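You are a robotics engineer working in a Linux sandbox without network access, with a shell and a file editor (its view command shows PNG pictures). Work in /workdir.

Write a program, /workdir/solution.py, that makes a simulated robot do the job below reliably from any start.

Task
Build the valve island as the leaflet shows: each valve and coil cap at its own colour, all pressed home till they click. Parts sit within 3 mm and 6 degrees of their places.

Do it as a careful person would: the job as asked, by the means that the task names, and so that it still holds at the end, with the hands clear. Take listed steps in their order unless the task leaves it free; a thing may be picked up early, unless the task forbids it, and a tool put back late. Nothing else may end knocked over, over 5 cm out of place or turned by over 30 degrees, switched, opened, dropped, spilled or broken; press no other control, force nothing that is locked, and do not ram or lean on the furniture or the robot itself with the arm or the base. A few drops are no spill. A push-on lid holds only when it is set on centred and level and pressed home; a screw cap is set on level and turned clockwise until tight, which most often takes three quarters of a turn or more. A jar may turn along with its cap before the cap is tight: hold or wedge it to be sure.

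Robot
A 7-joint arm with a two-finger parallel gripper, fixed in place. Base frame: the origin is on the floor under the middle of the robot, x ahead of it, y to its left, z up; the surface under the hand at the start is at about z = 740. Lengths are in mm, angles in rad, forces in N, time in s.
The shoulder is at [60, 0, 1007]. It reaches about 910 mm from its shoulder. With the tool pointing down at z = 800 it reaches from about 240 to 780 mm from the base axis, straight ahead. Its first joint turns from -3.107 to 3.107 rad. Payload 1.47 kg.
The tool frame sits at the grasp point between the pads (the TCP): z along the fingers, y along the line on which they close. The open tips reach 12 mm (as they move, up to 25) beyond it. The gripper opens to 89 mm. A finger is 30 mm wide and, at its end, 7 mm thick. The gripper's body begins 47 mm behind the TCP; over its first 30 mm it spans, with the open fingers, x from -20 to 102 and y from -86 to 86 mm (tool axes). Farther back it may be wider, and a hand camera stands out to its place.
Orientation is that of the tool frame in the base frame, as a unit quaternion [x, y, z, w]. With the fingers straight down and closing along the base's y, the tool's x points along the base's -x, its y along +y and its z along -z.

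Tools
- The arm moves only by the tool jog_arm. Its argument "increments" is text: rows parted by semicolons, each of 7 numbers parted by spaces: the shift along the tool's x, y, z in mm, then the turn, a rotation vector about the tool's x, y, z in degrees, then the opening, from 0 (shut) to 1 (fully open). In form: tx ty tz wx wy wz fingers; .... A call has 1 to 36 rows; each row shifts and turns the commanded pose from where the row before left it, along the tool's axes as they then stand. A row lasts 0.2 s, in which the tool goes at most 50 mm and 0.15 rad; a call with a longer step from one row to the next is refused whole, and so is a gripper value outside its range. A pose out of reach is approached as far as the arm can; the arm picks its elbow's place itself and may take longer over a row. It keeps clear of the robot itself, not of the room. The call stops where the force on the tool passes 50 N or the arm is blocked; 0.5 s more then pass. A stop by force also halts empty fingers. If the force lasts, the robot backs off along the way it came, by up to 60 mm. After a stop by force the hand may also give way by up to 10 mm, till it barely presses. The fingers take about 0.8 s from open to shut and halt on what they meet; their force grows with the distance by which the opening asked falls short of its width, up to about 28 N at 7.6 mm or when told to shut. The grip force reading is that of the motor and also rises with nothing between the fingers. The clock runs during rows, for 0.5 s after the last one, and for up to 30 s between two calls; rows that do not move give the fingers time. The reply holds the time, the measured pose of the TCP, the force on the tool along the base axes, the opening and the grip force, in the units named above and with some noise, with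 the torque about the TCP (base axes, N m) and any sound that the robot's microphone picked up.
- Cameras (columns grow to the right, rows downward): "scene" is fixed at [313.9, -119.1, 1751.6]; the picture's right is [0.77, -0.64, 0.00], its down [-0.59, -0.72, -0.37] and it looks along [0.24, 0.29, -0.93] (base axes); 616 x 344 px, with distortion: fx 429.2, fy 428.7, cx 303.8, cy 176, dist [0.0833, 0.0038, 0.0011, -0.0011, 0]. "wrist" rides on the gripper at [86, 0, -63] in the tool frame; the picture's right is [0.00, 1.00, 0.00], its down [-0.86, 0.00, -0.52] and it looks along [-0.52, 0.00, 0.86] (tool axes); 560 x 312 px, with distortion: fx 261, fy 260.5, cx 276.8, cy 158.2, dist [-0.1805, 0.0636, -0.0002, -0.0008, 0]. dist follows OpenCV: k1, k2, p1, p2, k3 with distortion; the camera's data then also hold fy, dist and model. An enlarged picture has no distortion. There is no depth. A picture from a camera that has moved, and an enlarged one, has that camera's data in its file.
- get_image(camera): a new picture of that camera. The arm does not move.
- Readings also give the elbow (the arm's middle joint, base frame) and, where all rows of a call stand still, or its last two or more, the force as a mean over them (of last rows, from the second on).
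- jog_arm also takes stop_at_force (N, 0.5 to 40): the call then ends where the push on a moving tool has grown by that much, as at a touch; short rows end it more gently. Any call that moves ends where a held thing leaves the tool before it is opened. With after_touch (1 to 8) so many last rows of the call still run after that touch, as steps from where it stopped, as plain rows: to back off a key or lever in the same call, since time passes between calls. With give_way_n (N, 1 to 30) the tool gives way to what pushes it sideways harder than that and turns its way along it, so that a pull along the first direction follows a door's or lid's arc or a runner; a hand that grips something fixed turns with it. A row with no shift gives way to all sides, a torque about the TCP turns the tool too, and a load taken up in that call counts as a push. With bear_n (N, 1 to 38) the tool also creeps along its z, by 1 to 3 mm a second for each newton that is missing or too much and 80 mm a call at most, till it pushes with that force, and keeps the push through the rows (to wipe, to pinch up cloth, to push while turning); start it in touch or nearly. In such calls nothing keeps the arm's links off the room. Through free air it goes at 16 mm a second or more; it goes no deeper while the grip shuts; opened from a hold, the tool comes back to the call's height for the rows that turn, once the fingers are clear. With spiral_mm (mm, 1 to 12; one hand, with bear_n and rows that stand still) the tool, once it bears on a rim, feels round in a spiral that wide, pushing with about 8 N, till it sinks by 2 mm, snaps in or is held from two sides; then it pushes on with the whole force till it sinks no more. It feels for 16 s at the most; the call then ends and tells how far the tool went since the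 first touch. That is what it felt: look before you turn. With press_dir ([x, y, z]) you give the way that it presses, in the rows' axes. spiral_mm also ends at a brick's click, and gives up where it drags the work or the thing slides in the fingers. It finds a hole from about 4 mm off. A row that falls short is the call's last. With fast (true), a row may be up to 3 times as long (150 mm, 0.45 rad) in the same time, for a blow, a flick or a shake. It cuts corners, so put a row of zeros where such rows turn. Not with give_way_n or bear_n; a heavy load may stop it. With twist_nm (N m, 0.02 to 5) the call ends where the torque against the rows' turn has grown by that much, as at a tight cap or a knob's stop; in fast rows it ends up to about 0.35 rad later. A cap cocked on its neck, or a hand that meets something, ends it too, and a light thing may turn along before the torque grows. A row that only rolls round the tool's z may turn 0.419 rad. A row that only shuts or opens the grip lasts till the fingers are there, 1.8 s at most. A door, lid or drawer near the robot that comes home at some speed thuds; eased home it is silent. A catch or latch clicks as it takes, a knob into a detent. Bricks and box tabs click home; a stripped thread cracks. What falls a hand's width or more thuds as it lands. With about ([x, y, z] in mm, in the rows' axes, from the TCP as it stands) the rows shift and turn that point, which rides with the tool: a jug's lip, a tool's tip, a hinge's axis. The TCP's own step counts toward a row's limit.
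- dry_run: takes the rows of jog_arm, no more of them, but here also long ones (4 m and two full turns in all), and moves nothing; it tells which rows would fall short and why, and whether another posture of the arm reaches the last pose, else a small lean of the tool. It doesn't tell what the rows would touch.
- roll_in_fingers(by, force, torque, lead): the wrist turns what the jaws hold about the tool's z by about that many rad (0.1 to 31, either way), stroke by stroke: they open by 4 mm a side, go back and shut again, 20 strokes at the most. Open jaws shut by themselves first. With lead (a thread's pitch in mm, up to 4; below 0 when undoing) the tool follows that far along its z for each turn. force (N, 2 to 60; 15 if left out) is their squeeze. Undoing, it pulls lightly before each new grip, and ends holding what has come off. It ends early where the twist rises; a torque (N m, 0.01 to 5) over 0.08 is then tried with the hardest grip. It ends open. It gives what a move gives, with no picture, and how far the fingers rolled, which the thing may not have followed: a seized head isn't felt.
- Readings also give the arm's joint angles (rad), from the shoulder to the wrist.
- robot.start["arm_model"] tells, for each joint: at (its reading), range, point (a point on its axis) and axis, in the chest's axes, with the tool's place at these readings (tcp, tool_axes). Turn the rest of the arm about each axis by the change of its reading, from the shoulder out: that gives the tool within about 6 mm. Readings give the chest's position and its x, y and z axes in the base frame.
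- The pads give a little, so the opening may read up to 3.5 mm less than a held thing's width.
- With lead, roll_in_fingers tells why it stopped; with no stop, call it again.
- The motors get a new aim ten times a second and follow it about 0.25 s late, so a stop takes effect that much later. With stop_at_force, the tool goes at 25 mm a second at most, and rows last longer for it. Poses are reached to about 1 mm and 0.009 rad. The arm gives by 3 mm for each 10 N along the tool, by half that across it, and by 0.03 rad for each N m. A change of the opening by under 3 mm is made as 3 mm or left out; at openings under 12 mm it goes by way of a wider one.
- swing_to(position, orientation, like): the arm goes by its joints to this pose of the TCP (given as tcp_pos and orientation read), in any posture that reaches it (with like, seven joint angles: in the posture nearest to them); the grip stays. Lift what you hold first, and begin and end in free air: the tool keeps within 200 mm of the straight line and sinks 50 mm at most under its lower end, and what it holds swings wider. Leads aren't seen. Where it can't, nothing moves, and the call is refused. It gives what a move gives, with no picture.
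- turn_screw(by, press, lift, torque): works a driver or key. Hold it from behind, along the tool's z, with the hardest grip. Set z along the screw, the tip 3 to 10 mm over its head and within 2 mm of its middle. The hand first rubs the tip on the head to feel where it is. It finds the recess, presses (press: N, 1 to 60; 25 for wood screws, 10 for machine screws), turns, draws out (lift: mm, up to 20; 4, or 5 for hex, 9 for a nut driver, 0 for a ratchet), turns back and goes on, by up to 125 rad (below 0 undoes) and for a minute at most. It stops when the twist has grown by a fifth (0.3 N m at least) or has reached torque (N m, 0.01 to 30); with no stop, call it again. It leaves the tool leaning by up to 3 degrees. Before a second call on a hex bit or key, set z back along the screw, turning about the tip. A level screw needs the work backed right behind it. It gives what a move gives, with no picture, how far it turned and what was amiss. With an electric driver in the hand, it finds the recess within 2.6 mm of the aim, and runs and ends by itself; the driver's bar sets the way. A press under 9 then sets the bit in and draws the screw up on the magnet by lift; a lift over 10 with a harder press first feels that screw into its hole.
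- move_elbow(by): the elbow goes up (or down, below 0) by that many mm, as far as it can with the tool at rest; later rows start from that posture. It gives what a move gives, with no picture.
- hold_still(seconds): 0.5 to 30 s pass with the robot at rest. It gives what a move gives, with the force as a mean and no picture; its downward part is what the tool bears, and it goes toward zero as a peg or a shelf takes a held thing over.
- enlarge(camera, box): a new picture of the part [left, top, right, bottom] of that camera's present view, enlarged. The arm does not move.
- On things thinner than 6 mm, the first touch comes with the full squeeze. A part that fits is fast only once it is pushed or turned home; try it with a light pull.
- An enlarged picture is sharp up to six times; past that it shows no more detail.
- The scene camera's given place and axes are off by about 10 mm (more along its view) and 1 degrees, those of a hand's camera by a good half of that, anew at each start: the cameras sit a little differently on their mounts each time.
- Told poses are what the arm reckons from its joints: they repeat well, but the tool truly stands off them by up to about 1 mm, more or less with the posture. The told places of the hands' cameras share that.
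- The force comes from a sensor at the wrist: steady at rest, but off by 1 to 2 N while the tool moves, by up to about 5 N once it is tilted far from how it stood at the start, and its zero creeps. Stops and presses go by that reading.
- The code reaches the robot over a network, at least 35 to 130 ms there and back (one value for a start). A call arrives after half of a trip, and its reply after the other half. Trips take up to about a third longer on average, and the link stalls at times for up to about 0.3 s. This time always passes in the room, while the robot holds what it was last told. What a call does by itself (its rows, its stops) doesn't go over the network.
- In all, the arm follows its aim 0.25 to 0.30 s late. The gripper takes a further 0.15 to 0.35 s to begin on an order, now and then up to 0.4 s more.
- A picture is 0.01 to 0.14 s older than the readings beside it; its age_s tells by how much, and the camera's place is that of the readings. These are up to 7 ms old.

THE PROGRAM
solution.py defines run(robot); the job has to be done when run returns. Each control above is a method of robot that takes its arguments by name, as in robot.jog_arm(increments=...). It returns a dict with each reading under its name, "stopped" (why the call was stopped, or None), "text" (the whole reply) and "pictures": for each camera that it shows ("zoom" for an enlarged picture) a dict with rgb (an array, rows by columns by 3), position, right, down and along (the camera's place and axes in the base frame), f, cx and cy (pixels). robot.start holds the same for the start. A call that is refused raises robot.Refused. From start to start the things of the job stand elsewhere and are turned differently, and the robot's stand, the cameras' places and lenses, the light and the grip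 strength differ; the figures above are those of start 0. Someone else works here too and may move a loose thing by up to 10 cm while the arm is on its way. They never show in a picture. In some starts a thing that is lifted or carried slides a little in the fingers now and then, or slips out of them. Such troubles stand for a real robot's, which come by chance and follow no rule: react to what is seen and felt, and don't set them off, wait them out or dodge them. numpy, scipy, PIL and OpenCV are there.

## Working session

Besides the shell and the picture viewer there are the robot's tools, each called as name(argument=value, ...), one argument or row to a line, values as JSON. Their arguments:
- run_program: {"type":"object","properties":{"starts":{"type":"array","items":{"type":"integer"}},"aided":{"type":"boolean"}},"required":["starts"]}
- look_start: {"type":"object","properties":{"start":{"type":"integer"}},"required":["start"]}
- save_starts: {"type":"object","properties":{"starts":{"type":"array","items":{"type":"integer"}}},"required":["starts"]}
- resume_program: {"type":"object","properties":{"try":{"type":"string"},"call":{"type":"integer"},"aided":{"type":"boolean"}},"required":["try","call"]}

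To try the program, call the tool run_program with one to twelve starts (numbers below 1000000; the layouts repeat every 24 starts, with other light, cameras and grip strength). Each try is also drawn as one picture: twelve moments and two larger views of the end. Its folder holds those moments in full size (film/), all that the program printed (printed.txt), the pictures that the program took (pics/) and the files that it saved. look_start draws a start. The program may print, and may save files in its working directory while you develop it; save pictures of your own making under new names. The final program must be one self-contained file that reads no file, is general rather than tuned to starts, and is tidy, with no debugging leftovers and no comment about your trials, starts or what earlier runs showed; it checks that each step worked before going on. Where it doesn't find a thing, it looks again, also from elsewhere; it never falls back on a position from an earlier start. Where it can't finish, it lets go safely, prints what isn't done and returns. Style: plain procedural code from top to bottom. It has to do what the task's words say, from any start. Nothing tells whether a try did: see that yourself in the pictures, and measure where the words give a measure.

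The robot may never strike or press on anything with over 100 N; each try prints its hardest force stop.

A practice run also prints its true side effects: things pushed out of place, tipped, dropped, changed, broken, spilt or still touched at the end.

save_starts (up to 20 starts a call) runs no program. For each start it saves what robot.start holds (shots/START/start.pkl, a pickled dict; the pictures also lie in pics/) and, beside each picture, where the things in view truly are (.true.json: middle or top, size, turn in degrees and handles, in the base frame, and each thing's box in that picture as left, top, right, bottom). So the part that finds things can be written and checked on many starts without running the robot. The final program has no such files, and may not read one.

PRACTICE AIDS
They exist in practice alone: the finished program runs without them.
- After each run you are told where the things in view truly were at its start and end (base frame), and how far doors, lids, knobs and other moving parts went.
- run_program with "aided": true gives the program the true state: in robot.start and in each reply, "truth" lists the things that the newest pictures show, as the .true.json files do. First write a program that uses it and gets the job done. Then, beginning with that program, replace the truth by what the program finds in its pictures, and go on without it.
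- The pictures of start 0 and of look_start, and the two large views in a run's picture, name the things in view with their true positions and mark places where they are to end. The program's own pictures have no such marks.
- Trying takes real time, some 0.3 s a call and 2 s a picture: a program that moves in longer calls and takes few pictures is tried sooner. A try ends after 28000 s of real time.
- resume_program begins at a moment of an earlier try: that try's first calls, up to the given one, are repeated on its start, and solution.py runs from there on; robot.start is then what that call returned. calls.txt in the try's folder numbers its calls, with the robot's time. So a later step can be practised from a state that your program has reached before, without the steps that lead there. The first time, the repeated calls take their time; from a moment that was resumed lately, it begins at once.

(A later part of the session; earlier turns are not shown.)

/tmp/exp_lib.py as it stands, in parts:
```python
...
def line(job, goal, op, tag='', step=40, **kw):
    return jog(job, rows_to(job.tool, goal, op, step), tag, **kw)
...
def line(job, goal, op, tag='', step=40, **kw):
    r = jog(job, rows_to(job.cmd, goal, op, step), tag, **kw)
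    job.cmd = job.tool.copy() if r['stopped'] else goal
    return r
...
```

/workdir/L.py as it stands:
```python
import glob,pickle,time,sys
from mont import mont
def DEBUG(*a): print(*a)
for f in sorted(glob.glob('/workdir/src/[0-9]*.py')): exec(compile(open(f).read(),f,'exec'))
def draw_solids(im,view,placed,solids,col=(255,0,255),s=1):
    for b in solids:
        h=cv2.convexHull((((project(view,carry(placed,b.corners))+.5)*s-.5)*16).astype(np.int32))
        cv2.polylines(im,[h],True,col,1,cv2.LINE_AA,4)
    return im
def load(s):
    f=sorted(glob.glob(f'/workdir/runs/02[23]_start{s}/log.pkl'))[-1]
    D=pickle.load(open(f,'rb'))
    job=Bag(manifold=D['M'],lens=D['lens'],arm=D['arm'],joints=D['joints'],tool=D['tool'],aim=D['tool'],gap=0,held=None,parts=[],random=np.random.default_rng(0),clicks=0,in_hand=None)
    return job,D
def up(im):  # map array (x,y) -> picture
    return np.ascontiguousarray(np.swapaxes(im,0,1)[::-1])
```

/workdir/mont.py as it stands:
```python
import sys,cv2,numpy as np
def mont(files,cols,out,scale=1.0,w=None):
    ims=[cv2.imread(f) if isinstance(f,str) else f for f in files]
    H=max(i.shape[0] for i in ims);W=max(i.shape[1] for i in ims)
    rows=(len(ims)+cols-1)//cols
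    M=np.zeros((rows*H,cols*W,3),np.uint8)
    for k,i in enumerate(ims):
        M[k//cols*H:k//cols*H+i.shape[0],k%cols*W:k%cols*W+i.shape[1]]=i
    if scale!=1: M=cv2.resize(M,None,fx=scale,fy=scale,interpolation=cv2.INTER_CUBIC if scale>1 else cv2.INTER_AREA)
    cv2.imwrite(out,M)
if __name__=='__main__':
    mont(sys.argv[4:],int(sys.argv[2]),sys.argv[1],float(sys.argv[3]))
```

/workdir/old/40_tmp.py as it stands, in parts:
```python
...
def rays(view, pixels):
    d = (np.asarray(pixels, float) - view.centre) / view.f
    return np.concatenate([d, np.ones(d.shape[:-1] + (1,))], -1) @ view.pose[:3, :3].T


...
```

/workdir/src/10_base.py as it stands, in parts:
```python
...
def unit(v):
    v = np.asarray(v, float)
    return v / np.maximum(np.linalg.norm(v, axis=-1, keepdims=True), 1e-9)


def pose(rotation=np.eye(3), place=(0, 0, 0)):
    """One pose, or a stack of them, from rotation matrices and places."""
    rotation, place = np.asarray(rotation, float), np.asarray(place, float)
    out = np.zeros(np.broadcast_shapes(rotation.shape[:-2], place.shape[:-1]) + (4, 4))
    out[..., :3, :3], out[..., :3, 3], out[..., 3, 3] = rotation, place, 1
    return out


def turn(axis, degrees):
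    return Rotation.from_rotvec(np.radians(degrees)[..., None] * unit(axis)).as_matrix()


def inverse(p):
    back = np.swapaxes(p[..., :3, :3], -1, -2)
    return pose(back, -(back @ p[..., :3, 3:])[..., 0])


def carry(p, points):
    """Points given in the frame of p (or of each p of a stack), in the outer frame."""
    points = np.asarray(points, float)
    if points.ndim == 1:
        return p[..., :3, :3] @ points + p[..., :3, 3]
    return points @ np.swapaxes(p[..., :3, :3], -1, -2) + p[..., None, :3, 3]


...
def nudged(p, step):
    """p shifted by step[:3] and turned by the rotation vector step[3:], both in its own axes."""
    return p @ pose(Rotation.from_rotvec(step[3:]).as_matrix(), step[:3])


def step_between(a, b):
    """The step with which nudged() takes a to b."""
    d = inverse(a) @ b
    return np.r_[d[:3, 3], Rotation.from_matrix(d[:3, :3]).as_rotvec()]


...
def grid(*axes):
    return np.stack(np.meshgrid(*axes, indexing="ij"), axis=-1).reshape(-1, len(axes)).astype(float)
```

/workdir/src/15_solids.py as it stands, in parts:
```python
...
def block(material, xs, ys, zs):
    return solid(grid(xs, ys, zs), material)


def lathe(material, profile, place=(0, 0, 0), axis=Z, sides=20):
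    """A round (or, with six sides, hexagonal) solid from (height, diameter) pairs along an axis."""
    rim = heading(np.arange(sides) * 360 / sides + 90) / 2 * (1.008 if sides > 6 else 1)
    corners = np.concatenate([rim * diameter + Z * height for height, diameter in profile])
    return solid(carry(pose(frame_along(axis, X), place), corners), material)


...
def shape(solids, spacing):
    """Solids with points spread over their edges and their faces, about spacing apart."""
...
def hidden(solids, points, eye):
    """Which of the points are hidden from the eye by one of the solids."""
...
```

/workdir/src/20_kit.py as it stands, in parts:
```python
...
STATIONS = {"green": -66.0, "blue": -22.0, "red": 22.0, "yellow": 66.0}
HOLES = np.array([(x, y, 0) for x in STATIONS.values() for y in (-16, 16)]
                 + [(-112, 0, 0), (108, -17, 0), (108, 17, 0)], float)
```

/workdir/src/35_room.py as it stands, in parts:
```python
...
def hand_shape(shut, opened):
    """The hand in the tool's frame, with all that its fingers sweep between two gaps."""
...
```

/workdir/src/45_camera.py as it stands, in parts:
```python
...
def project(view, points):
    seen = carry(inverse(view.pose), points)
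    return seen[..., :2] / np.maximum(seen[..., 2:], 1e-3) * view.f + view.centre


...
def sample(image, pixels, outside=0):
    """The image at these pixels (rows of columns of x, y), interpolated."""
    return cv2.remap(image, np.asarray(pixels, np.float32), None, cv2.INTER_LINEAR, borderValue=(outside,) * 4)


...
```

View /workdir/v/a.png

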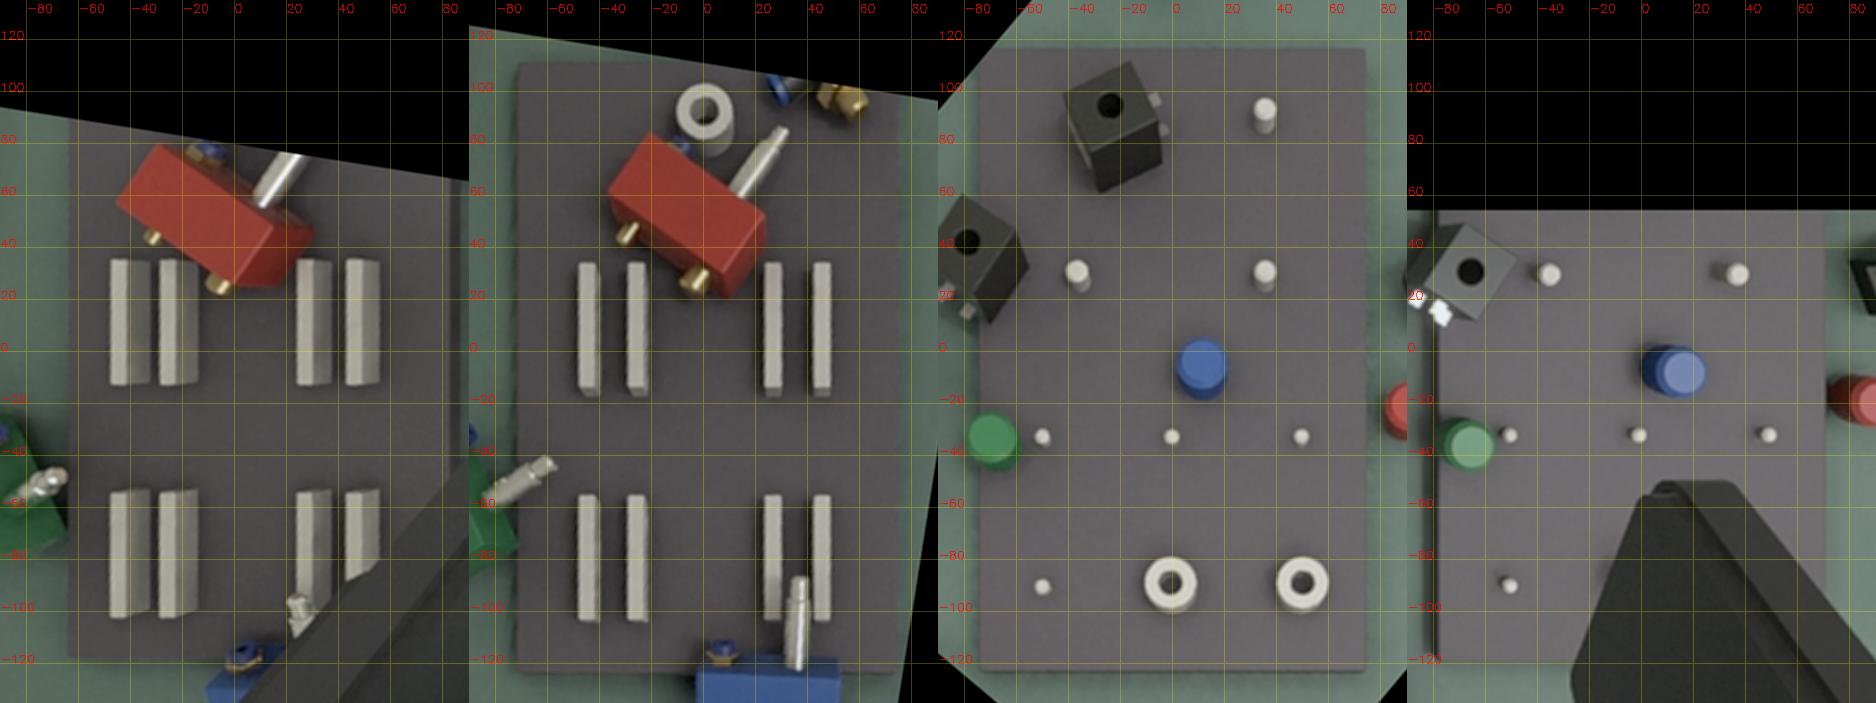

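View /workdir/v/c.png

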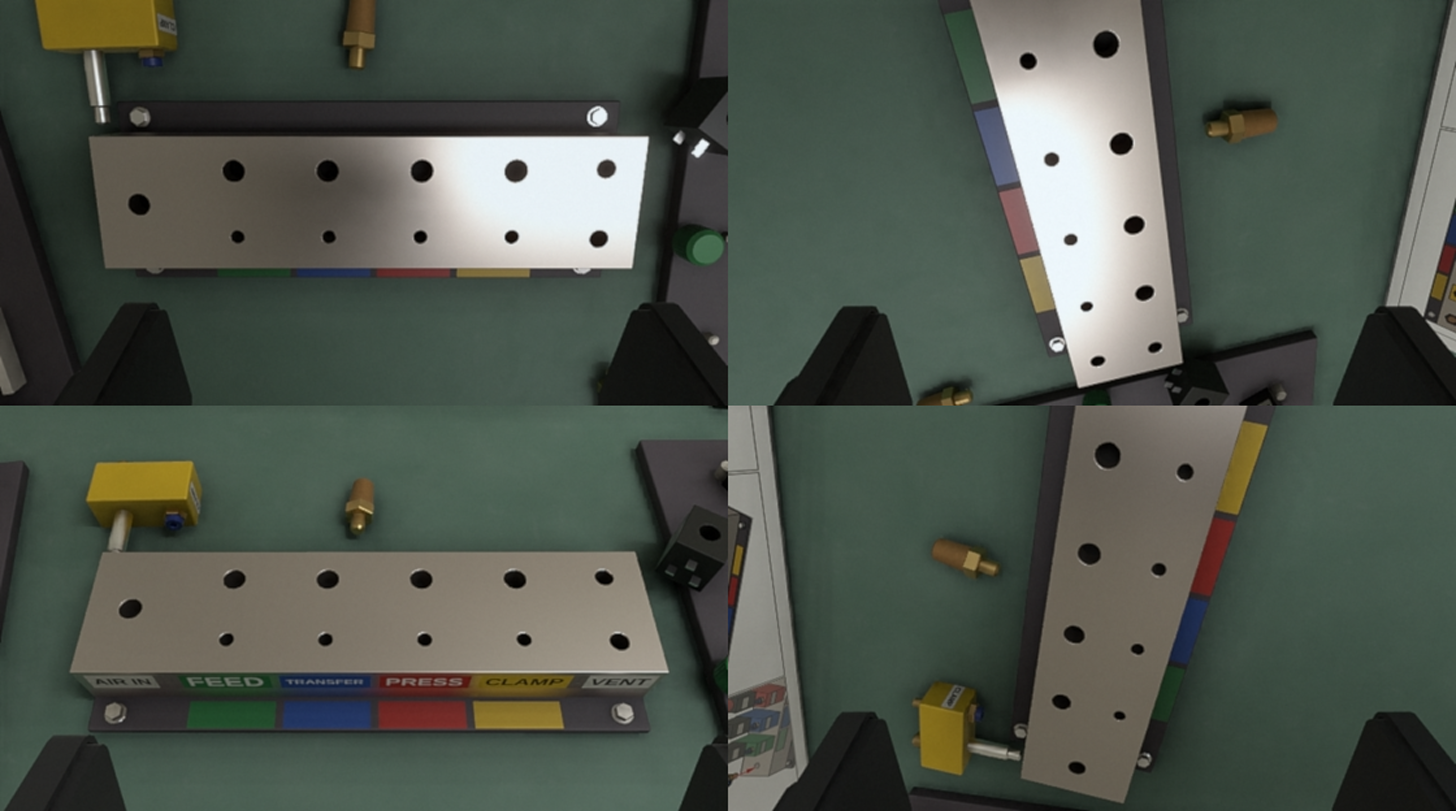

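```bash
cd /workdir && cat > src/50_fit.py <<'E'


# ---------------------------------------------------------------- fitting a shape to the edges in pictures

def edge_field(view):
    """The direction and the strength of the edges in a picture, as two layers."""
    smooth = cv2.GaussianBlur(view.rgb.astype(np.float32) / 100, (0, 0), 1.0)
    gx, gy = cv2.Sobel(smooth, -1, 1, 0, scale=1 / 8), cv2.Sobel(smooth, -1, 0, 1, scale=1 / 8)
    return np.dstack([(gx * gx - gy * gy).mean(2), (2 * gx * gy).mean(2)])


def seen_edges(form, placed, view):
    """The edge points of a shape that the camera can see."""
    edges, eye = form.edges, carry(inverse(placed), view.pose[:3, 3])
    facing = np.einsum("nk,nsk->ns", eye - edges.at, edges.sides) > 0
    sharp = (edges.sides[:, 0] * edges.sides[:, 1]).sum(1) < 0.85
    k = np.flatnonzero((facing[:, 0] != facing[:, 1]) | (facing.all(1) & sharp))
    k = k[~hidden(form.solids, edges.at[k], eye)]
    return k[in_sight(view, carry(placed, edges.at[k]))]


def in_sight(view, points):
    """Which of the points lie in the picture, and not behind what is known to be there."""
    depth = carry(inverse(view.pose), points)[:, 2]
    return sample(view.nearness, project(view, points)[None], outside=1)[0] * (depth - 2) < 1 if len(depth) else depth > 0


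def edge_matches(form, placed, view, k, reach):
    """For edge points: how far off (in pixels) the picture's edge lies, its weight, and how the pose moves it."""
    to_camera, at = inverse(view.pose) @ placed, form.edges.at[k]
    pixels = project(view, carry(placed, at))
    tangent = project(view, carry(placed, at + form.edges.along[k])) - pixels
    normal = unit(tangent[:, ::-1] * [1, -1])
    steps = np.arange(-reach, reach + 1)
    field = sample(view.edges, pixels[:, None] + steps[:, None] * normal[:, None])
    nx, ny = normal[:, :1], normal[:, 1:]
    strength = np.sqrt(np.maximum(0, field[..., 0] * (nx * nx - ny * ny) + field[..., 1] * 2 * nx * ny))
    peak = (strength[:, 1:-1] >= strength[:, :-2]) & (strength[:, 1:-1] > strength[:, 2:])
    merit = peak * (strength / (strength + 0.03) * np.exp(-2 * (steps / reach) ** 2))[:, 1:-1]
    best = merit.argmax(1) + 1
    before, top, after = (strength[np.arange(len(k)), best + d] for d in (-1, 0, 1))
    offset = steps[best] + np.clip(0.5 * (after - before) / np.maximum(2 * top - before - after, 1e-6), -0.5, 0.5)
    seen = carry(to_camera, at)
    rate = np.c_[normal * view.f, -((pixels - view.centre) * normal).sum(1)] / seen[:, 2:] @ to_camera[:3, :3]
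    length = np.linalg.norm(tangent, axis=1) * form.edges.length[k]
    return Bag(offset=offset, merit=merit.max(1), length=length, normal=normal, rates=np.c_[rate, np.cross(at, rate)])


def fit_edges(form, placed, views, reaches, stiffness=(1e-3,) * 3 + (1,) * 3):
    """Moves a shape till its edges lie on those in the pictures, looking so many mm wide in each round."""
    start, seen = placed, None
    for count, reach in enumerate(reaches):
        seen = seen if count % 3 else [seen_edges(form, placed, view) for view in views]
        matrix = np.diag(np.array(stiffness, float))
        pull = matrix @ step_between(placed, start)
        for view, k in zip(views, seen):
            if len(k):
                pixels = max(3, int(reach * view.f / np.linalg.norm(view.pose[:3, 3] - placed[:3, 3])))
                m = edge_matches(form, placed, view, k, pixels)
                weights = m.merit * m.length / (1 + (3 * m.offset / pixels) ** 2)
                matrix += m.rates.T @ (m.rates * weights[:, None])
                pull += m.rates.T @ (weights * m.offset)
        placed = nudged(placed, np.linalg.solve(matrix, pull))
    return placed
E
cat >> L.py <<'E'
def paint0(view, near, solids, placed):
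    to_part = inverse(placed) @ view.pose
    h,w=near.shape
    u,v=np.meshgrid(np.arange(w),np.arange(h)); rays=np.stack([(u-view.centre[0])/view.f,(v-view.centre[1])/view.f,np.ones_like(u)]).reshape(3,-1).astype(np.float32)
    for b in solids:
        hgt=b.planes[:,:3]@to_part[:3,3]+b.planes[:,3]
        s=(-(b.planes[:,:3]@to_part[:3,:3])/hgt[:,None]).astype(np.float32)@rays
        e=s[hgt>0].min(0); l=s[hgt<0].max(0,initial=0)
        np.maximum(near,(e*(e>l)).reshape(h,w),out=near)
def prep0(v):
    v.edges=edge_field(v); v.nearness=np.zeros(v.rgb.shape[:2],np.float32)
    if hasattr(v,'tool'):
        g=round(v.gap/4)*4; paint0(v,v.nearness,hand_shape(g,g).fingers,v.tool)
    return v
def draw(model, placed, v, half=None, scale=2, im=None, col=(255,0,255), gamma=0.75):
    k = seen_edges(model, placed, v)
    if im is None: im = cv2.resize((255*(v.rgb[:, :, ::-1]/255.)**gamma).astype(np.uint8), None, fx=scale, fy=scale, interpolation=cv2.INTER_CUBIC)
    e = model.edges
    a, b = [(project(v, carry(placed, e.at[k] + s * e.along[k] * e.length[k, None])) + .5) * scale - .5 for s in (-.25, .25)]
    for p, q in zip(a, b): cv2.line(im, tuple((p * 16).astype(int).tolist()), tuple((q * 16).astype(int).tolist()), col, 1, cv2.LINE_AA, 4)
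    if half:
        c = (project(v, carry(placed, model.middle)) * scale).astype(int)
        im = cv2.getRectSubPix(im, (2 * half, 2 * half), (float(c[0]), float(c[1])))
    return im
import inspect as _insp
def defaults(f): return {k:float(v.default)+0.013 for k,v in _insp.signature(f).parameters.items()}
def measure(make, params, free, sets, rounds=5, stiff=(1,)*6, shift=1.0, wide=6):
    from scipy.spatial import cKDTree
    for it in range(rounds):
        model = make(**params); d = {}
        for name in free:
            m2 = make(**{**params, name: params[name] + 1e-3})
            dist, j = cKDTree(m2.edges.at).query(model.edges.at)
            d[name] = (m2.edges.at[j] - model.edges.at) * (dist < 0.01)[:, None] / 1e-3
        nv = sum(len(s[1]) for s in sets); N = len(free) + 6 * len(sets) + 2 * nv
        H = np.diag(np.r_[np.ones(len(free)), np.tile(stiff,len(sets)), np.full(2*nv,shift)]); b = np.zeros(N); iv = 0
        for i, s in enumerate(sets):
            for v in s[1]:
                reach = wide if it < 2 else 3
                k = seen_edges(model, s[0], v); o = len(free) + 6 * len(sets) + 2 * iv; iv += 1
                if len(k)==0: continue
                m = edge_matches(model, s[0], v, k, reach)
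                J = np.c_[np.stack([(m.rates[:,:3]*d[n][k]).sum(1) for n in free],1), m.rates, m.normal]
                idx = np.r_[np.arange(len(free)), len(free)+6*i+np.arange(6), o, o+1]
                w = m.merit*m.length / (1 + (m.offset / (reach / 3)) ** 2)
                H[np.ix_(idx,idx)] += J.T @ (J * w[:, None]); b[idx] += J.T @ (w * m.offset)
        x = np.linalg.solve(H, b); iv = 0
        for j, name in enumerate(free): params[name] += x[j]
        for i, s in enumerate(sets):
            s[0] = nudged(s[0], x[len(free) + 6 * i:][:6])
            for v in s[1]:
                o = len(free) + 6 * len(sets) + 2 * iv; v.centre = v.centre + x[o:o + 2]; iv += 1
    print({k: round(float(v), 2) for k, v in params.items()})
    return make(**params)
E
cat > t1.py <<'E'
from L import *
import copy
def vb(w=76,l=122,t=8,x1=26.5,x2=45,rw=3,y1=10,y2=-80,rl=24,rh=21,yr=92,dr=22,hr=21):
    return shape([block('board',(-w,w),(-l,l),(0,t))]+[block('white',(s*x-rw,s*x+rw),(y-rl,y+rl),(1,rh)) for s in (-1,1) for x in (x1,x2) for y in (y1,y2)]+[lathe('white',[(1,dr),(hr,dr)],(0,yr,0))],3)
def cb(w=76,l=122,t=8,xp=36,y1=30,y2=92,dp=8,hp=18,xc=50,y3=-33,y4=-91,dc=5.5,hc=14,yr=-90,dr=20,hr=21):
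    return shape([block('board',(-w,w),(-l,l),(0,t))]+[lathe('white',[(1,dp),(hp,dp)],(s*xp,y,0)) for s in (-1,1) for y in (y1,y2)]+[lathe('white',[(1,dc),(hc,dc)],(x,y,0)) for x,y in ((-xc,y3),(0,y3),(xc,y3),(-xc,y4))]+[lathe('white',[(1,dr),(hr,dr)],(x,yr,0)) for x in (0,xc)],3)
def man(x0=-131,x1=126,w=32,p0=-127,p1=127,pw=46,pt=-26,sx0=-117,sx1=117,sy=39,sd=9,sh=-23,cw=20.5,c0=-45,c1=-33):
    return shape([block('metal',(x0,x1),(-w,w),(-31,0)),block('board',(p0,p1),(-pw,pw),(-32,pt))]+[lathe('steel',[(-31,sd),(sh,sd)],(x,s*sy,0),sides=12) for x in (sx0,sx1) for s in (-1,1)]+[block(c,(x-cw,x+cw),(c0,c1),(-31,pt+.1)) for c,x in STATIONS.items()]+[lathe('hole',[(-1,d),(.05,d)],h) for h,d in zip(HOLES,[6.5,10.5]*4+[10.5,8.5,8.5])],3)
sets={'valve board':[],'coil board':[],'m':[]}
for s in (20,12,13,21,22,17):
    job,D=load(s)
    for v in D['tiles']+D['cal']: prep0(v)
    sets['m'].append([job.manifold,[copy.copy(v) for v in D['cal']]])
    for name in ('valve board','coil board'):
        t=[t for t in D['truth'] if t['name']==name][0]
        P=pose(turn(Z,t['yaw']),[*t['centre'][:2],740])
        sets[name].append([P,[copy.copy(v) for v in D['tiles'] if (np.abs(project(v,P[:3,3])-[280,156])<[300,180]).all()]])
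ims=[]
for f,name in ((vb,'valve board'),(cb,'coil board'),(man,'m')):
    P=defaults(f); m=measure(f,P,list(P),sets[name],rounds=7,stiff=(1,1,1e6,1e10,1e10,1),shift=3000)
    print([s[0][:3,3].round(1).tolist() for s in sets[name]])
    ims+=[draw(m,s[0],v,scale=1.5) for s in sets[name][:1] for v in s[1][:4:2]]
mont(ims,2,'v/a.png')
E
time python3 t1.py
```

```text
{'w': 75.65, 'l': 121.67, 't': 8.73, 'x1': 26.46, 'x2': 45.44, 'rw': 3.22, 'y1': 11.89, 'y2': -78.1, 'rl': 24.12, 'rh': 19.94, 'yr': 94.01, 'dr': 21.24, 'hr': 20.8}
[[560.2, 442.8, 740.0], [541.7, 595.7, 740.0], [704.0, -108.3, 740.0], [749.2, 17.1, 740.0], [487.6, 392.3, 740.0], [560.8, 556.3, 740.0]]
{'w': 75.69, 'l': 121.99, 't': 9.12, 'xp': 36.0, 'y1': 29.6, 'y2': 91.58, 'dp': 7.62, 'hp': 17.66, 'xc': 49.88, 'y3': -32.34, 'y4': -90.32, 'dc': 4.88, 'hc': 14.71, 'yr': -90.29, 'dr': 19.07, 'hr': 21.24}
[[586.9, -54.6, 740.0], [586.8, 95.0, 740.0], [447.2, -525.8, 740.0], [493.9, -434.6, 740.0], [530.7, -84.0, 740.0], [539.7, 1.6, 740.0]]
{'x0': -132.01, 'x1': 126.04, 'w': 32.01, 'p0': -124.9, 'p1': 125.93, 'pw': 46.68, 'pt': -27.82, 'sx0': -119.87, 'sx1': 114.5, 'sy': 40.26, 'sd': 8.23, 'sh': -24.34, 'cw': 20.17, 'c0': -47.04, 'c1': -33.93}
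[[576.5, 181.1, 771.7], [576.5, 331.2, 771.9], [607.0, -350.5, 772.8], [640.7, -246.1, 771.5], [577.2, 181.3, 772.0], [577.1, 280.3, 772.2]]
real	0m19.486s
user	0m22.137s
sys	0m1.145s
```

View /workdir/v/a.png

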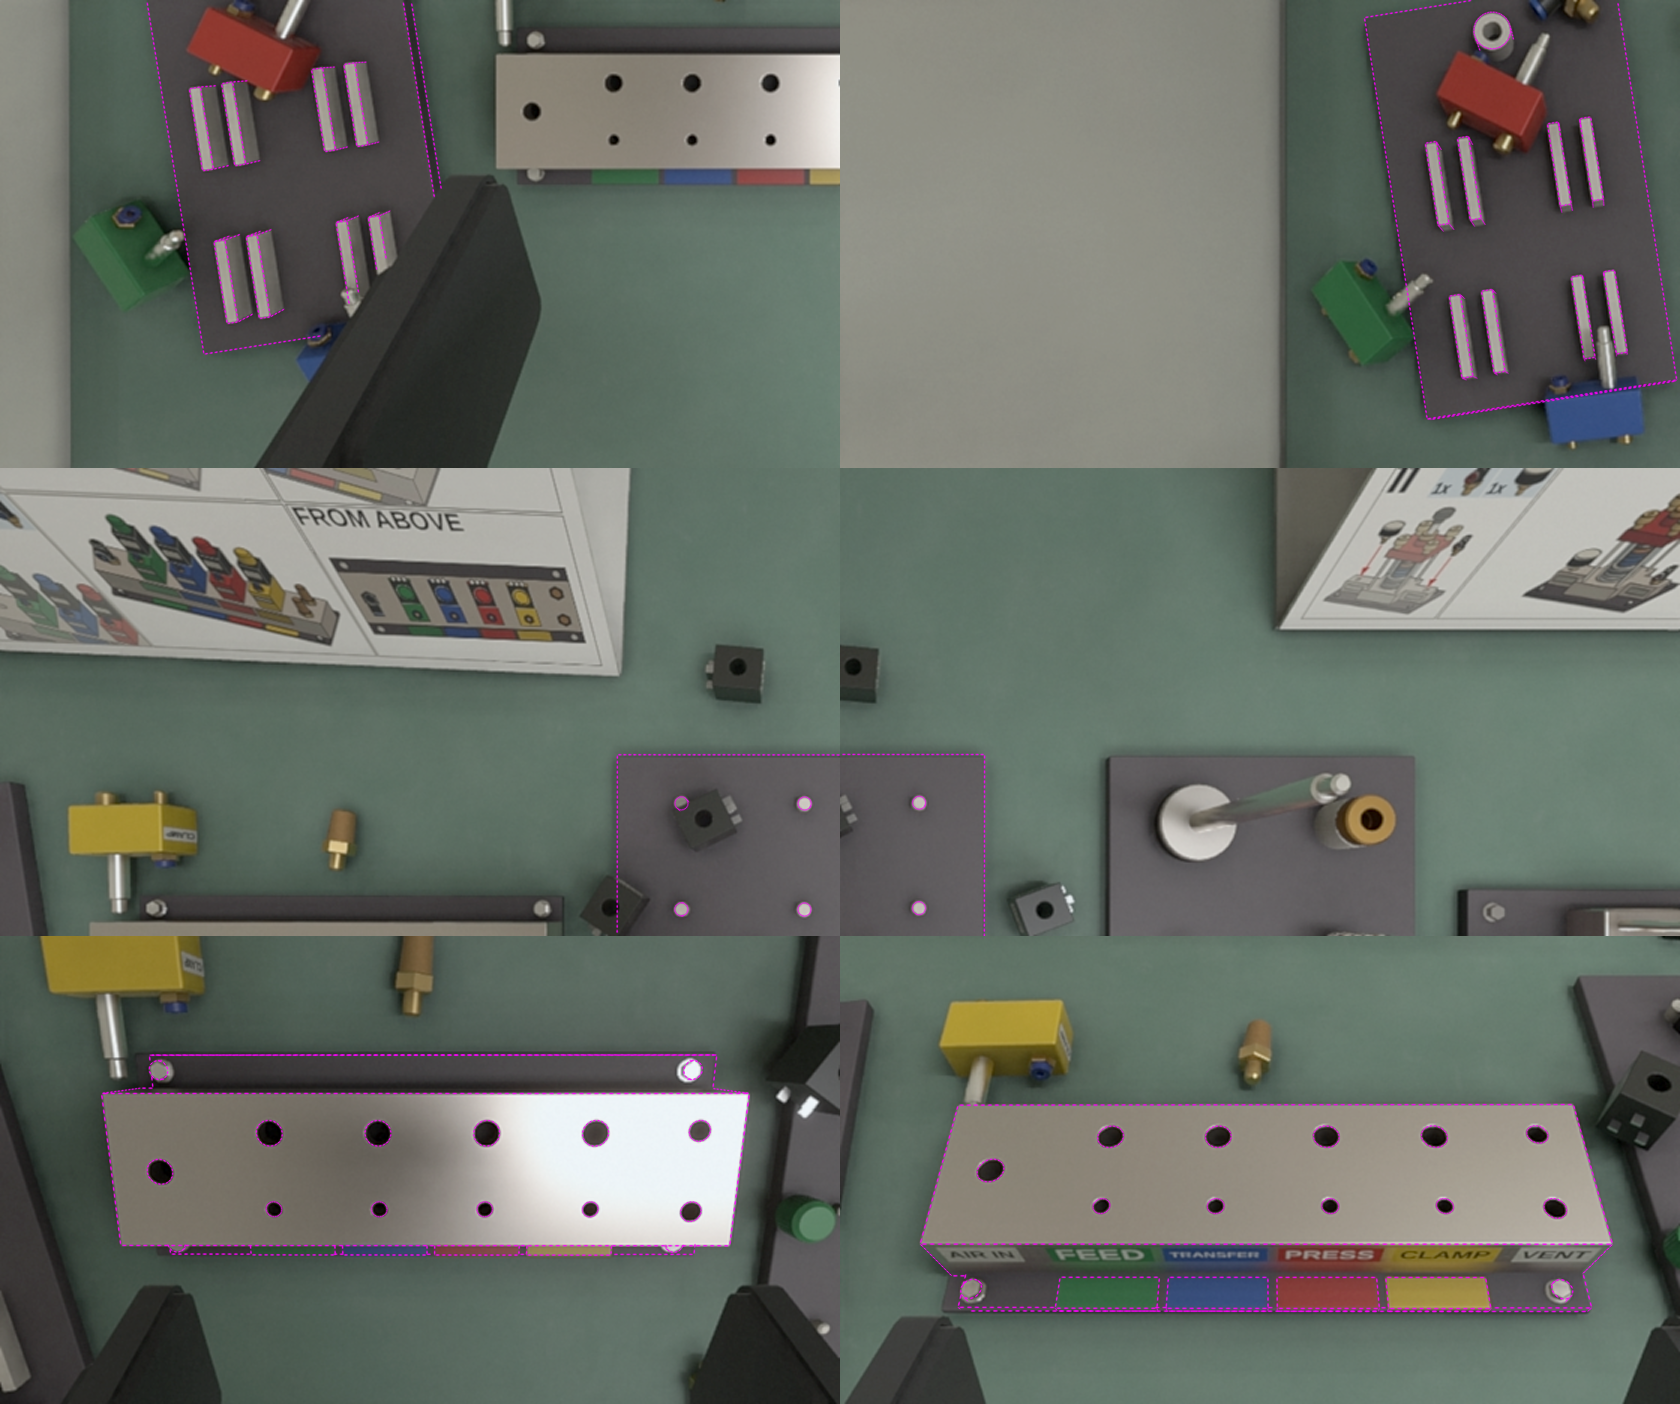

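```bash
cd /workdir && cat > src/20_kit.py <<'E'


# ---------------------------------------------------------------- the kit, as drawn in the leaflet
# The manifold's frame: origin on its top face, x to the right, y to the back, z up.
# A part's frame lies likewise when it is seated, with its origin on the face that it sits on.

NOMINAL_TABLE = 740.0
MANIFOLD_HEIGHT = 32.0
STATIONS = {"green": -66.0, "blue": -22.0, "red": 22.0, "yellow": 66.0}
HOLES = np.array([(x, y, 0) for x in STATIONS.values() for y in (-16, 16)]
                 + [(-112, 0, 0), (108, -17, 0), (108, 17, 0)], float)


def peg(diameter, y=0):
    return lathe("brass", [(-9, diameter - 2), (-8, diameter), (1, diameter)], (0, y, 0))


def hole(diameter, z, outward, place=(0, 0, 0)):
    return lathe("hole", [(z - outward, diameter), (z + outward * 0.1, diameter)], place)


def manifold_solids():
    stickers = [block(colour, (x - 20, x + 20), ys, zs) for colour, x in STATIONS.items()
                for ys, zs in (((-47, -34), (-30, -27.9)), ((-32.1, -31), (-19, -3)))]
    screws = [lathe("steel", [(-30, 9), (-24, 9)], place) for place in grid((-120, 114), (-40, 40), (0,))]
    holes = [hole(diameter, 0, 1, place) for place, diameter in zip(HOLES, [6.5, 10.5] * 4 + [10.5, 8.5, 8.5])]
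    return [block("steel", (-132, 126), (-32, 32), (-31, 0)), block("board", (-132, 126), (-48, 48), (-32, -28)),
            *stickers, *screws, *holes]


def board_solids():
    """The board with rails for the valves, and the one with pins for coils and caps."""
    def posts(diameter, height, places):
        return [lathe("white", [(1, diameter), (height, diameter)], (x, y, 0)) for x, y in places]

    plate = block("board", (-76, 76), (-122, 122), (0, 9))
    rails = [block("white", (x - 3, x + 3), (y - 24, y + 24), (1, 20))
             for x, y in grid((-45.5, -26.5, 26.5, 45.5), (12, -78))]
    return ([plate, *rails, *posts(21, 21, [(0, 94)])],
            [plate, *posts(7.5, 18, grid((-36, 36), (30, 92))), *posts(19, 21, [(0, -90), (50, -90)]),
             *posts(5, 15, [(-50, -32), (0, -32), (50, -32), (-50, -90)])])


def valve_solids(colour):
    return [block(colour, (-11.9, 11.9), (-26.8, 26.8), (0.2, 27.9)), peg(5.5, -16), peg(9.4, 16),
            lathe("steel", [(26, 8.4), (54.2, 8.4)], (0, 10, 0)),
            lathe("steel", [(54, 6.2), (62.2, 6.2), (63, 4.6)], (0, 10, 0)),
            lathe("brass", [(26, 12.7), (32, 12.7)], (0, -18, 0), sides=6),
            lathe("navy", [(26, 9), (36, 9)], (0, -18, 0)), block("white", (-10, 10), (-26.9, -26), (15, 24))]


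def coil_solids():
    blades = [block("steel", (x - 2.5, x + 2.5), (13, 20), (z - 0.6, z + 0.6)) for x, z in ((0, 19), (-6, 9), (6, 9))]
    return [block("black", (-12, 12), (-14, 14), (0, 26)), hole(10.3, 26, 1), hole(10.3, 0, -1), *blades,
            block("white", (-10, 10), (-14.1, -13), (13, 22))]


def cap_solids(colour):
    return [lathe(colour, [(0, 19), (12, 19), (14, 15)]), hole(6.5, 0, -1)]


def silencer_solids():
    return [peg(8), lathe("brass", [(0, 17.3), (7, 17.3)], sides=6), lathe("bronze", [(6, 14.8), (26, 12), (27, 10)])]


def elbow_solids():
    return [peg(10), lathe("brass", [(0, 19.6), (6, 19.6)], sides=6), lathe("black", [(5, 16), (26, 16), (28, 12)]),
            lathe("black", [(0, 13.3), (20.5, 13.3)], (0, 0, 19.5), -Y),
            lathe("navy", [(10, 12), (23, 12)], (0, 0, 19.5), -Y)]
E
cat > src/48_paint.py <<'E'


# ---------------------------------------------------------------- what a picture should show

MATERIALS = ["table", "board", "white", "steel", "brass", "bronze", "black", "hole", "navy", *STATIONS, "hand"]


def paint(view, solids, placed, nearness, materials):
    """Draws solids into two layers of a view: one over the depth, and the index of the material."""
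    to_own = inverse(placed) @ view.pose
    for body in solids:
        pixels = project(view, carry(placed, body.corners))
        (left, top), (right, bottom) = np.clip([pixels.min(0), pixels.max(0) + 2], 0, nearness.shape[::-1]).astype(int)
        heights = body.planes[:, :3] @ to_own[:3, 3] + body.planes[:, 3]
        if left < right and top < bottom and heights.max() > 0:
            rates = -(body.planes[:, :3] @ to_own[:3, :3] / heights[:, None]).astype(np.float32)
            window = np.s_[top:bottom, left:right]
            crossings = np.tensordot(rates, view.rays[:, top:bottom, left:right], 1)
            enter, leave = crossings[heights > 0].min(0), crossings[heights < 0].max(0, initial=0)
            hit = (enter > leave) & (enter > nearness[window])
            nearness[window][hit], materials[window][hit] = enter[hit], MATERIALS.index(body.material)
E
cat > t1.py <<'E'
from L import *
B=dict(zip(('valve board','coil board'),board_solids())); MS=manifold_solids()
for s in range(24):
    job,D=load(s); out={k:[] for k in (0,1,2)}; t0=time.time()
    for v in D['tiles']:
        h,w=v.rgb.shape[:2]; vv,u=np.indices((h,w)); v.rays=np.stack([(u-v.centre[0])/v.f,(vv-v.centre[1])/v.f,np.ones_like(u)]).astype(np.float32)
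        near=np.zeros((h,w),np.float32); mat=np.full((h,w),99,np.uint8)
        paint(v,[block('table',(-380,380),(-300,150),(-40,-32))],job.manifold,near,mat)
        paint(v,MS,job.manifold,near,mat)
        for name in B:
            t=[t for t in D['truth'] if t['name']==name][0]; paint(v,B[name],pose(turn(Z,t['yaw']),[*t['centre'][:2],740]),near,mat)
        paint(v,hand_shape(88,88).fingers,v.tool,near,mat)
        m=[np.median(v.rgb[mat==k],axis=0) if (mat==k).sum()>800 else np.full(3,np.nan) for k in (0,1,2)]
        for k in out: out[k].append(m[k])
    T,Bd,W=[np.array(out[k]) for k in (0,1,2)]
    r=lambda a:np.nanmedian(a,0).round(2).tolist()
    print(s,'T',r(T),'g range',np.nanmin(T[:,1]),np.nanmax(T[:,1]),'T/g',r(T/T[:,1:2]),'sd',np.nanstd(T/T[:,1:2],0).round(3)[[0,2]],'B/T',r(Bd/T),'W/T',r(W/T),round(time.time()-t0,1))
E
python3 t1.py 2>&1 | grep -v Warn
```

```text
0 T [94.5, 116.5, 97.5] g range 91.0 142.0 T/g [0.82, 1.0, 0.85] sd [0.011 0.014] B/T [0.93, 0.71, 0.82] W/T [1.7, 1.18, 1.04] 0.2
1 T [79.5, 97.0, 80.5] g range 77.0 114.0 T/g [0.82, 1.0, 0.83] sd [0.009 0.014] B/T [0.86, 0.65, 0.76] W/T [1.5, 1.15, 1.23] 0.2
2 T [90.0, 110.5, 93.0] g range 88.0 130.0 T/g [0.82, 1.0, 0.84] sd [0.01  0.012] B/T [0.88, 0.68, 0.78] W/T [2.02, 1.63, 1.71] 0.2
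3 T [92.0, 108.0, 83.5] g range 84.0 135.0 T/g [0.85, 1.0, 0.78] sd [0.01  0.011] B/T [0.88, 0.67, 0.78] W/T [1.57, 1.23, 1.28] 0.2
4 T [78.5, 95.5, 83.0] g range 72.0 117.0 T/g [0.82, 1.0, 0.87] sd [0.014 0.016] B/T [0.9, 0.69, 0.79] W/T [1.86, 1.52, 1.58] 0.2
5 T [96.0, 113.0, 93.5] g range 90.0 135.0 T/g [0.85, 1.0, 0.83] sd [0.01  0.011] B/T [0.9, 0.68, 0.8] W/T [1.64, 1.22, 1.08] 0.2
6 T [76.5, 87.5, 70.5] g range 68.0 110.0 T/g [0.89, 1.0, 0.82] sd [0.01  0.013] B/T [0.86, 0.66, 0.77] W/T [1.59, 1.22, 1.28] 0.2
7 T [92.0, 105.0, 85.5] g range 79.0 129.0 T/g [0.88, 1.0, 0.82] sd [0.015 0.016] B/T [0.91, 0.7, 0.8] W/T [1.83, 1.39, 1.51] 0.2
8 T [78.5, 90.0, 72.5] g range 77.0 114.0 T/g [0.87, 1.0, 0.81] sd [0.012 0.014] B/T [0.88, 0.67, 0.77] W/T [1.44, 1.04, 1.12] 0.2
9 T [81.5, 93.5, 75.0] g range 67.0 114.0 T/g [0.87, 1.0, 0.8] sd [0.034 0.012] B/T [0.87, 0.66, 0.76] W/T [1.67, 1.22, 1.18] 0.2
10 T [77.0, 96.5, 85.0] g range 84.0 117.0 T/g [0.8, 1.0, 0.88] sd [0.013 0.017] B/T [0.89, 0.66, 0.77] W/T [1.59, 1.19, 1.28] 0.2
11 T [90.5, 112.5, 96.5] g range 87.0 141.0 T/g [0.81, 1.0, 0.86] sd [0.011 0.013] B/T [0.88, 0.68, 0.78] W/T [1.64, 1.22, 1.31] 0.2
12 T [62.0, 80.5, 72.0] g range 57.0 105.0 T/g [0.77, 1.0, 0.89] sd [0.01  0.016] B/T [0.88, 0.67, 0.79] W/T [1.65, 1.27, 1.45] 0.2
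13 T [86.0, 102.5, 84.0] g range 81.0 128.0 T/g [0.84, 1.0, 0.82] sd [0.011 0.014] B/T [0.89, 0.68, 0.78] W/T [1.89, 1.38, 1.34] 0.2
14 T [83.5, 103.0, 86.5] g range 80.0 132.0 T/g [0.82, 1.0, 0.85] sd [0.01  0.012] B/T [0.88, 0.67, 0.77] W/T [1.49, 1.0, 1.24] 0.2
15 T [77.5, 94.0, 76.0] g range 80.0 119.0 T/g [0.82, 1.0, 0.81] sd [0.011 0.014] B/T [0.89, 0.66, 0.78] W/T [1.86, 1.47, 1.58] 0.2
16 T [87.0, 98.5, 79.0] g range 72.0 119.0 T/g [0.88, 1.0, 0.8] sd [0.017 0.013] B/T [0.9, 0.68, 0.8] W/T [1.59, 1.2, 1.42] 0.2
17 T [78.0, 89.0, 73.0] g range 69.0 106.0 T/g [0.87, 1.0, 0.81] sd [0.008 0.014] B/T [0.9, 0.7, 0.81] W/T [1.47, 1.15, 1.21] 0.2
18 T [94.5, 112.0, 93.0] g range 89.0 136.0 T/g [0.85, 1.0, 0.83] sd [0.008 0.011] B/T [0.88, 0.67, 0.78] W/T [1.54, 0.99, 1.15] 0.2
19 T [78.5, 95.0, 83.0] g range 80.0 133.0 T/g [0.83, 1.0, 0.88] sd [0.011 0.017] B/T [0.86, 0.67, 0.78] W/T [1.29, 1.04, 1.22] 0.2
20 T [68.5, 85.5, 73.0] g range 64.0 103.0 T/g [0.8, 1.0, 0.88] sd [0.01  0.017] B/T [0.88, 0.67, 0.78] W/T [1.82, 1.43, 1.52] 0.2
21 T [85.0, 98.0, 81.0] g range 80.0 124.0 T/g [0.86, 1.0, 0.83] sd [0.01  0.013] B/T [0.87, 0.66, 0.76] W/T [1.73, 1.32, 1.24] 0.2
22 T [101.0, 119.5, 101.0] g range 91.0 148.0 T/g [0.85, 1.0, 0.85] sd [0.01  0.013] B/T [0.91, 0.69, 0.81] W/T [1.86, 1.48, 1.6] 0.2
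23 T [72.0, 87.0, 69.0] g range 73.0 115.0 T/g [0.82, 1.0, 0.8] sd [0.013 0.012] B/T [0.9, 0.67, 0.79] W/T [1.5, 1.05, 1.11] 0.2
```

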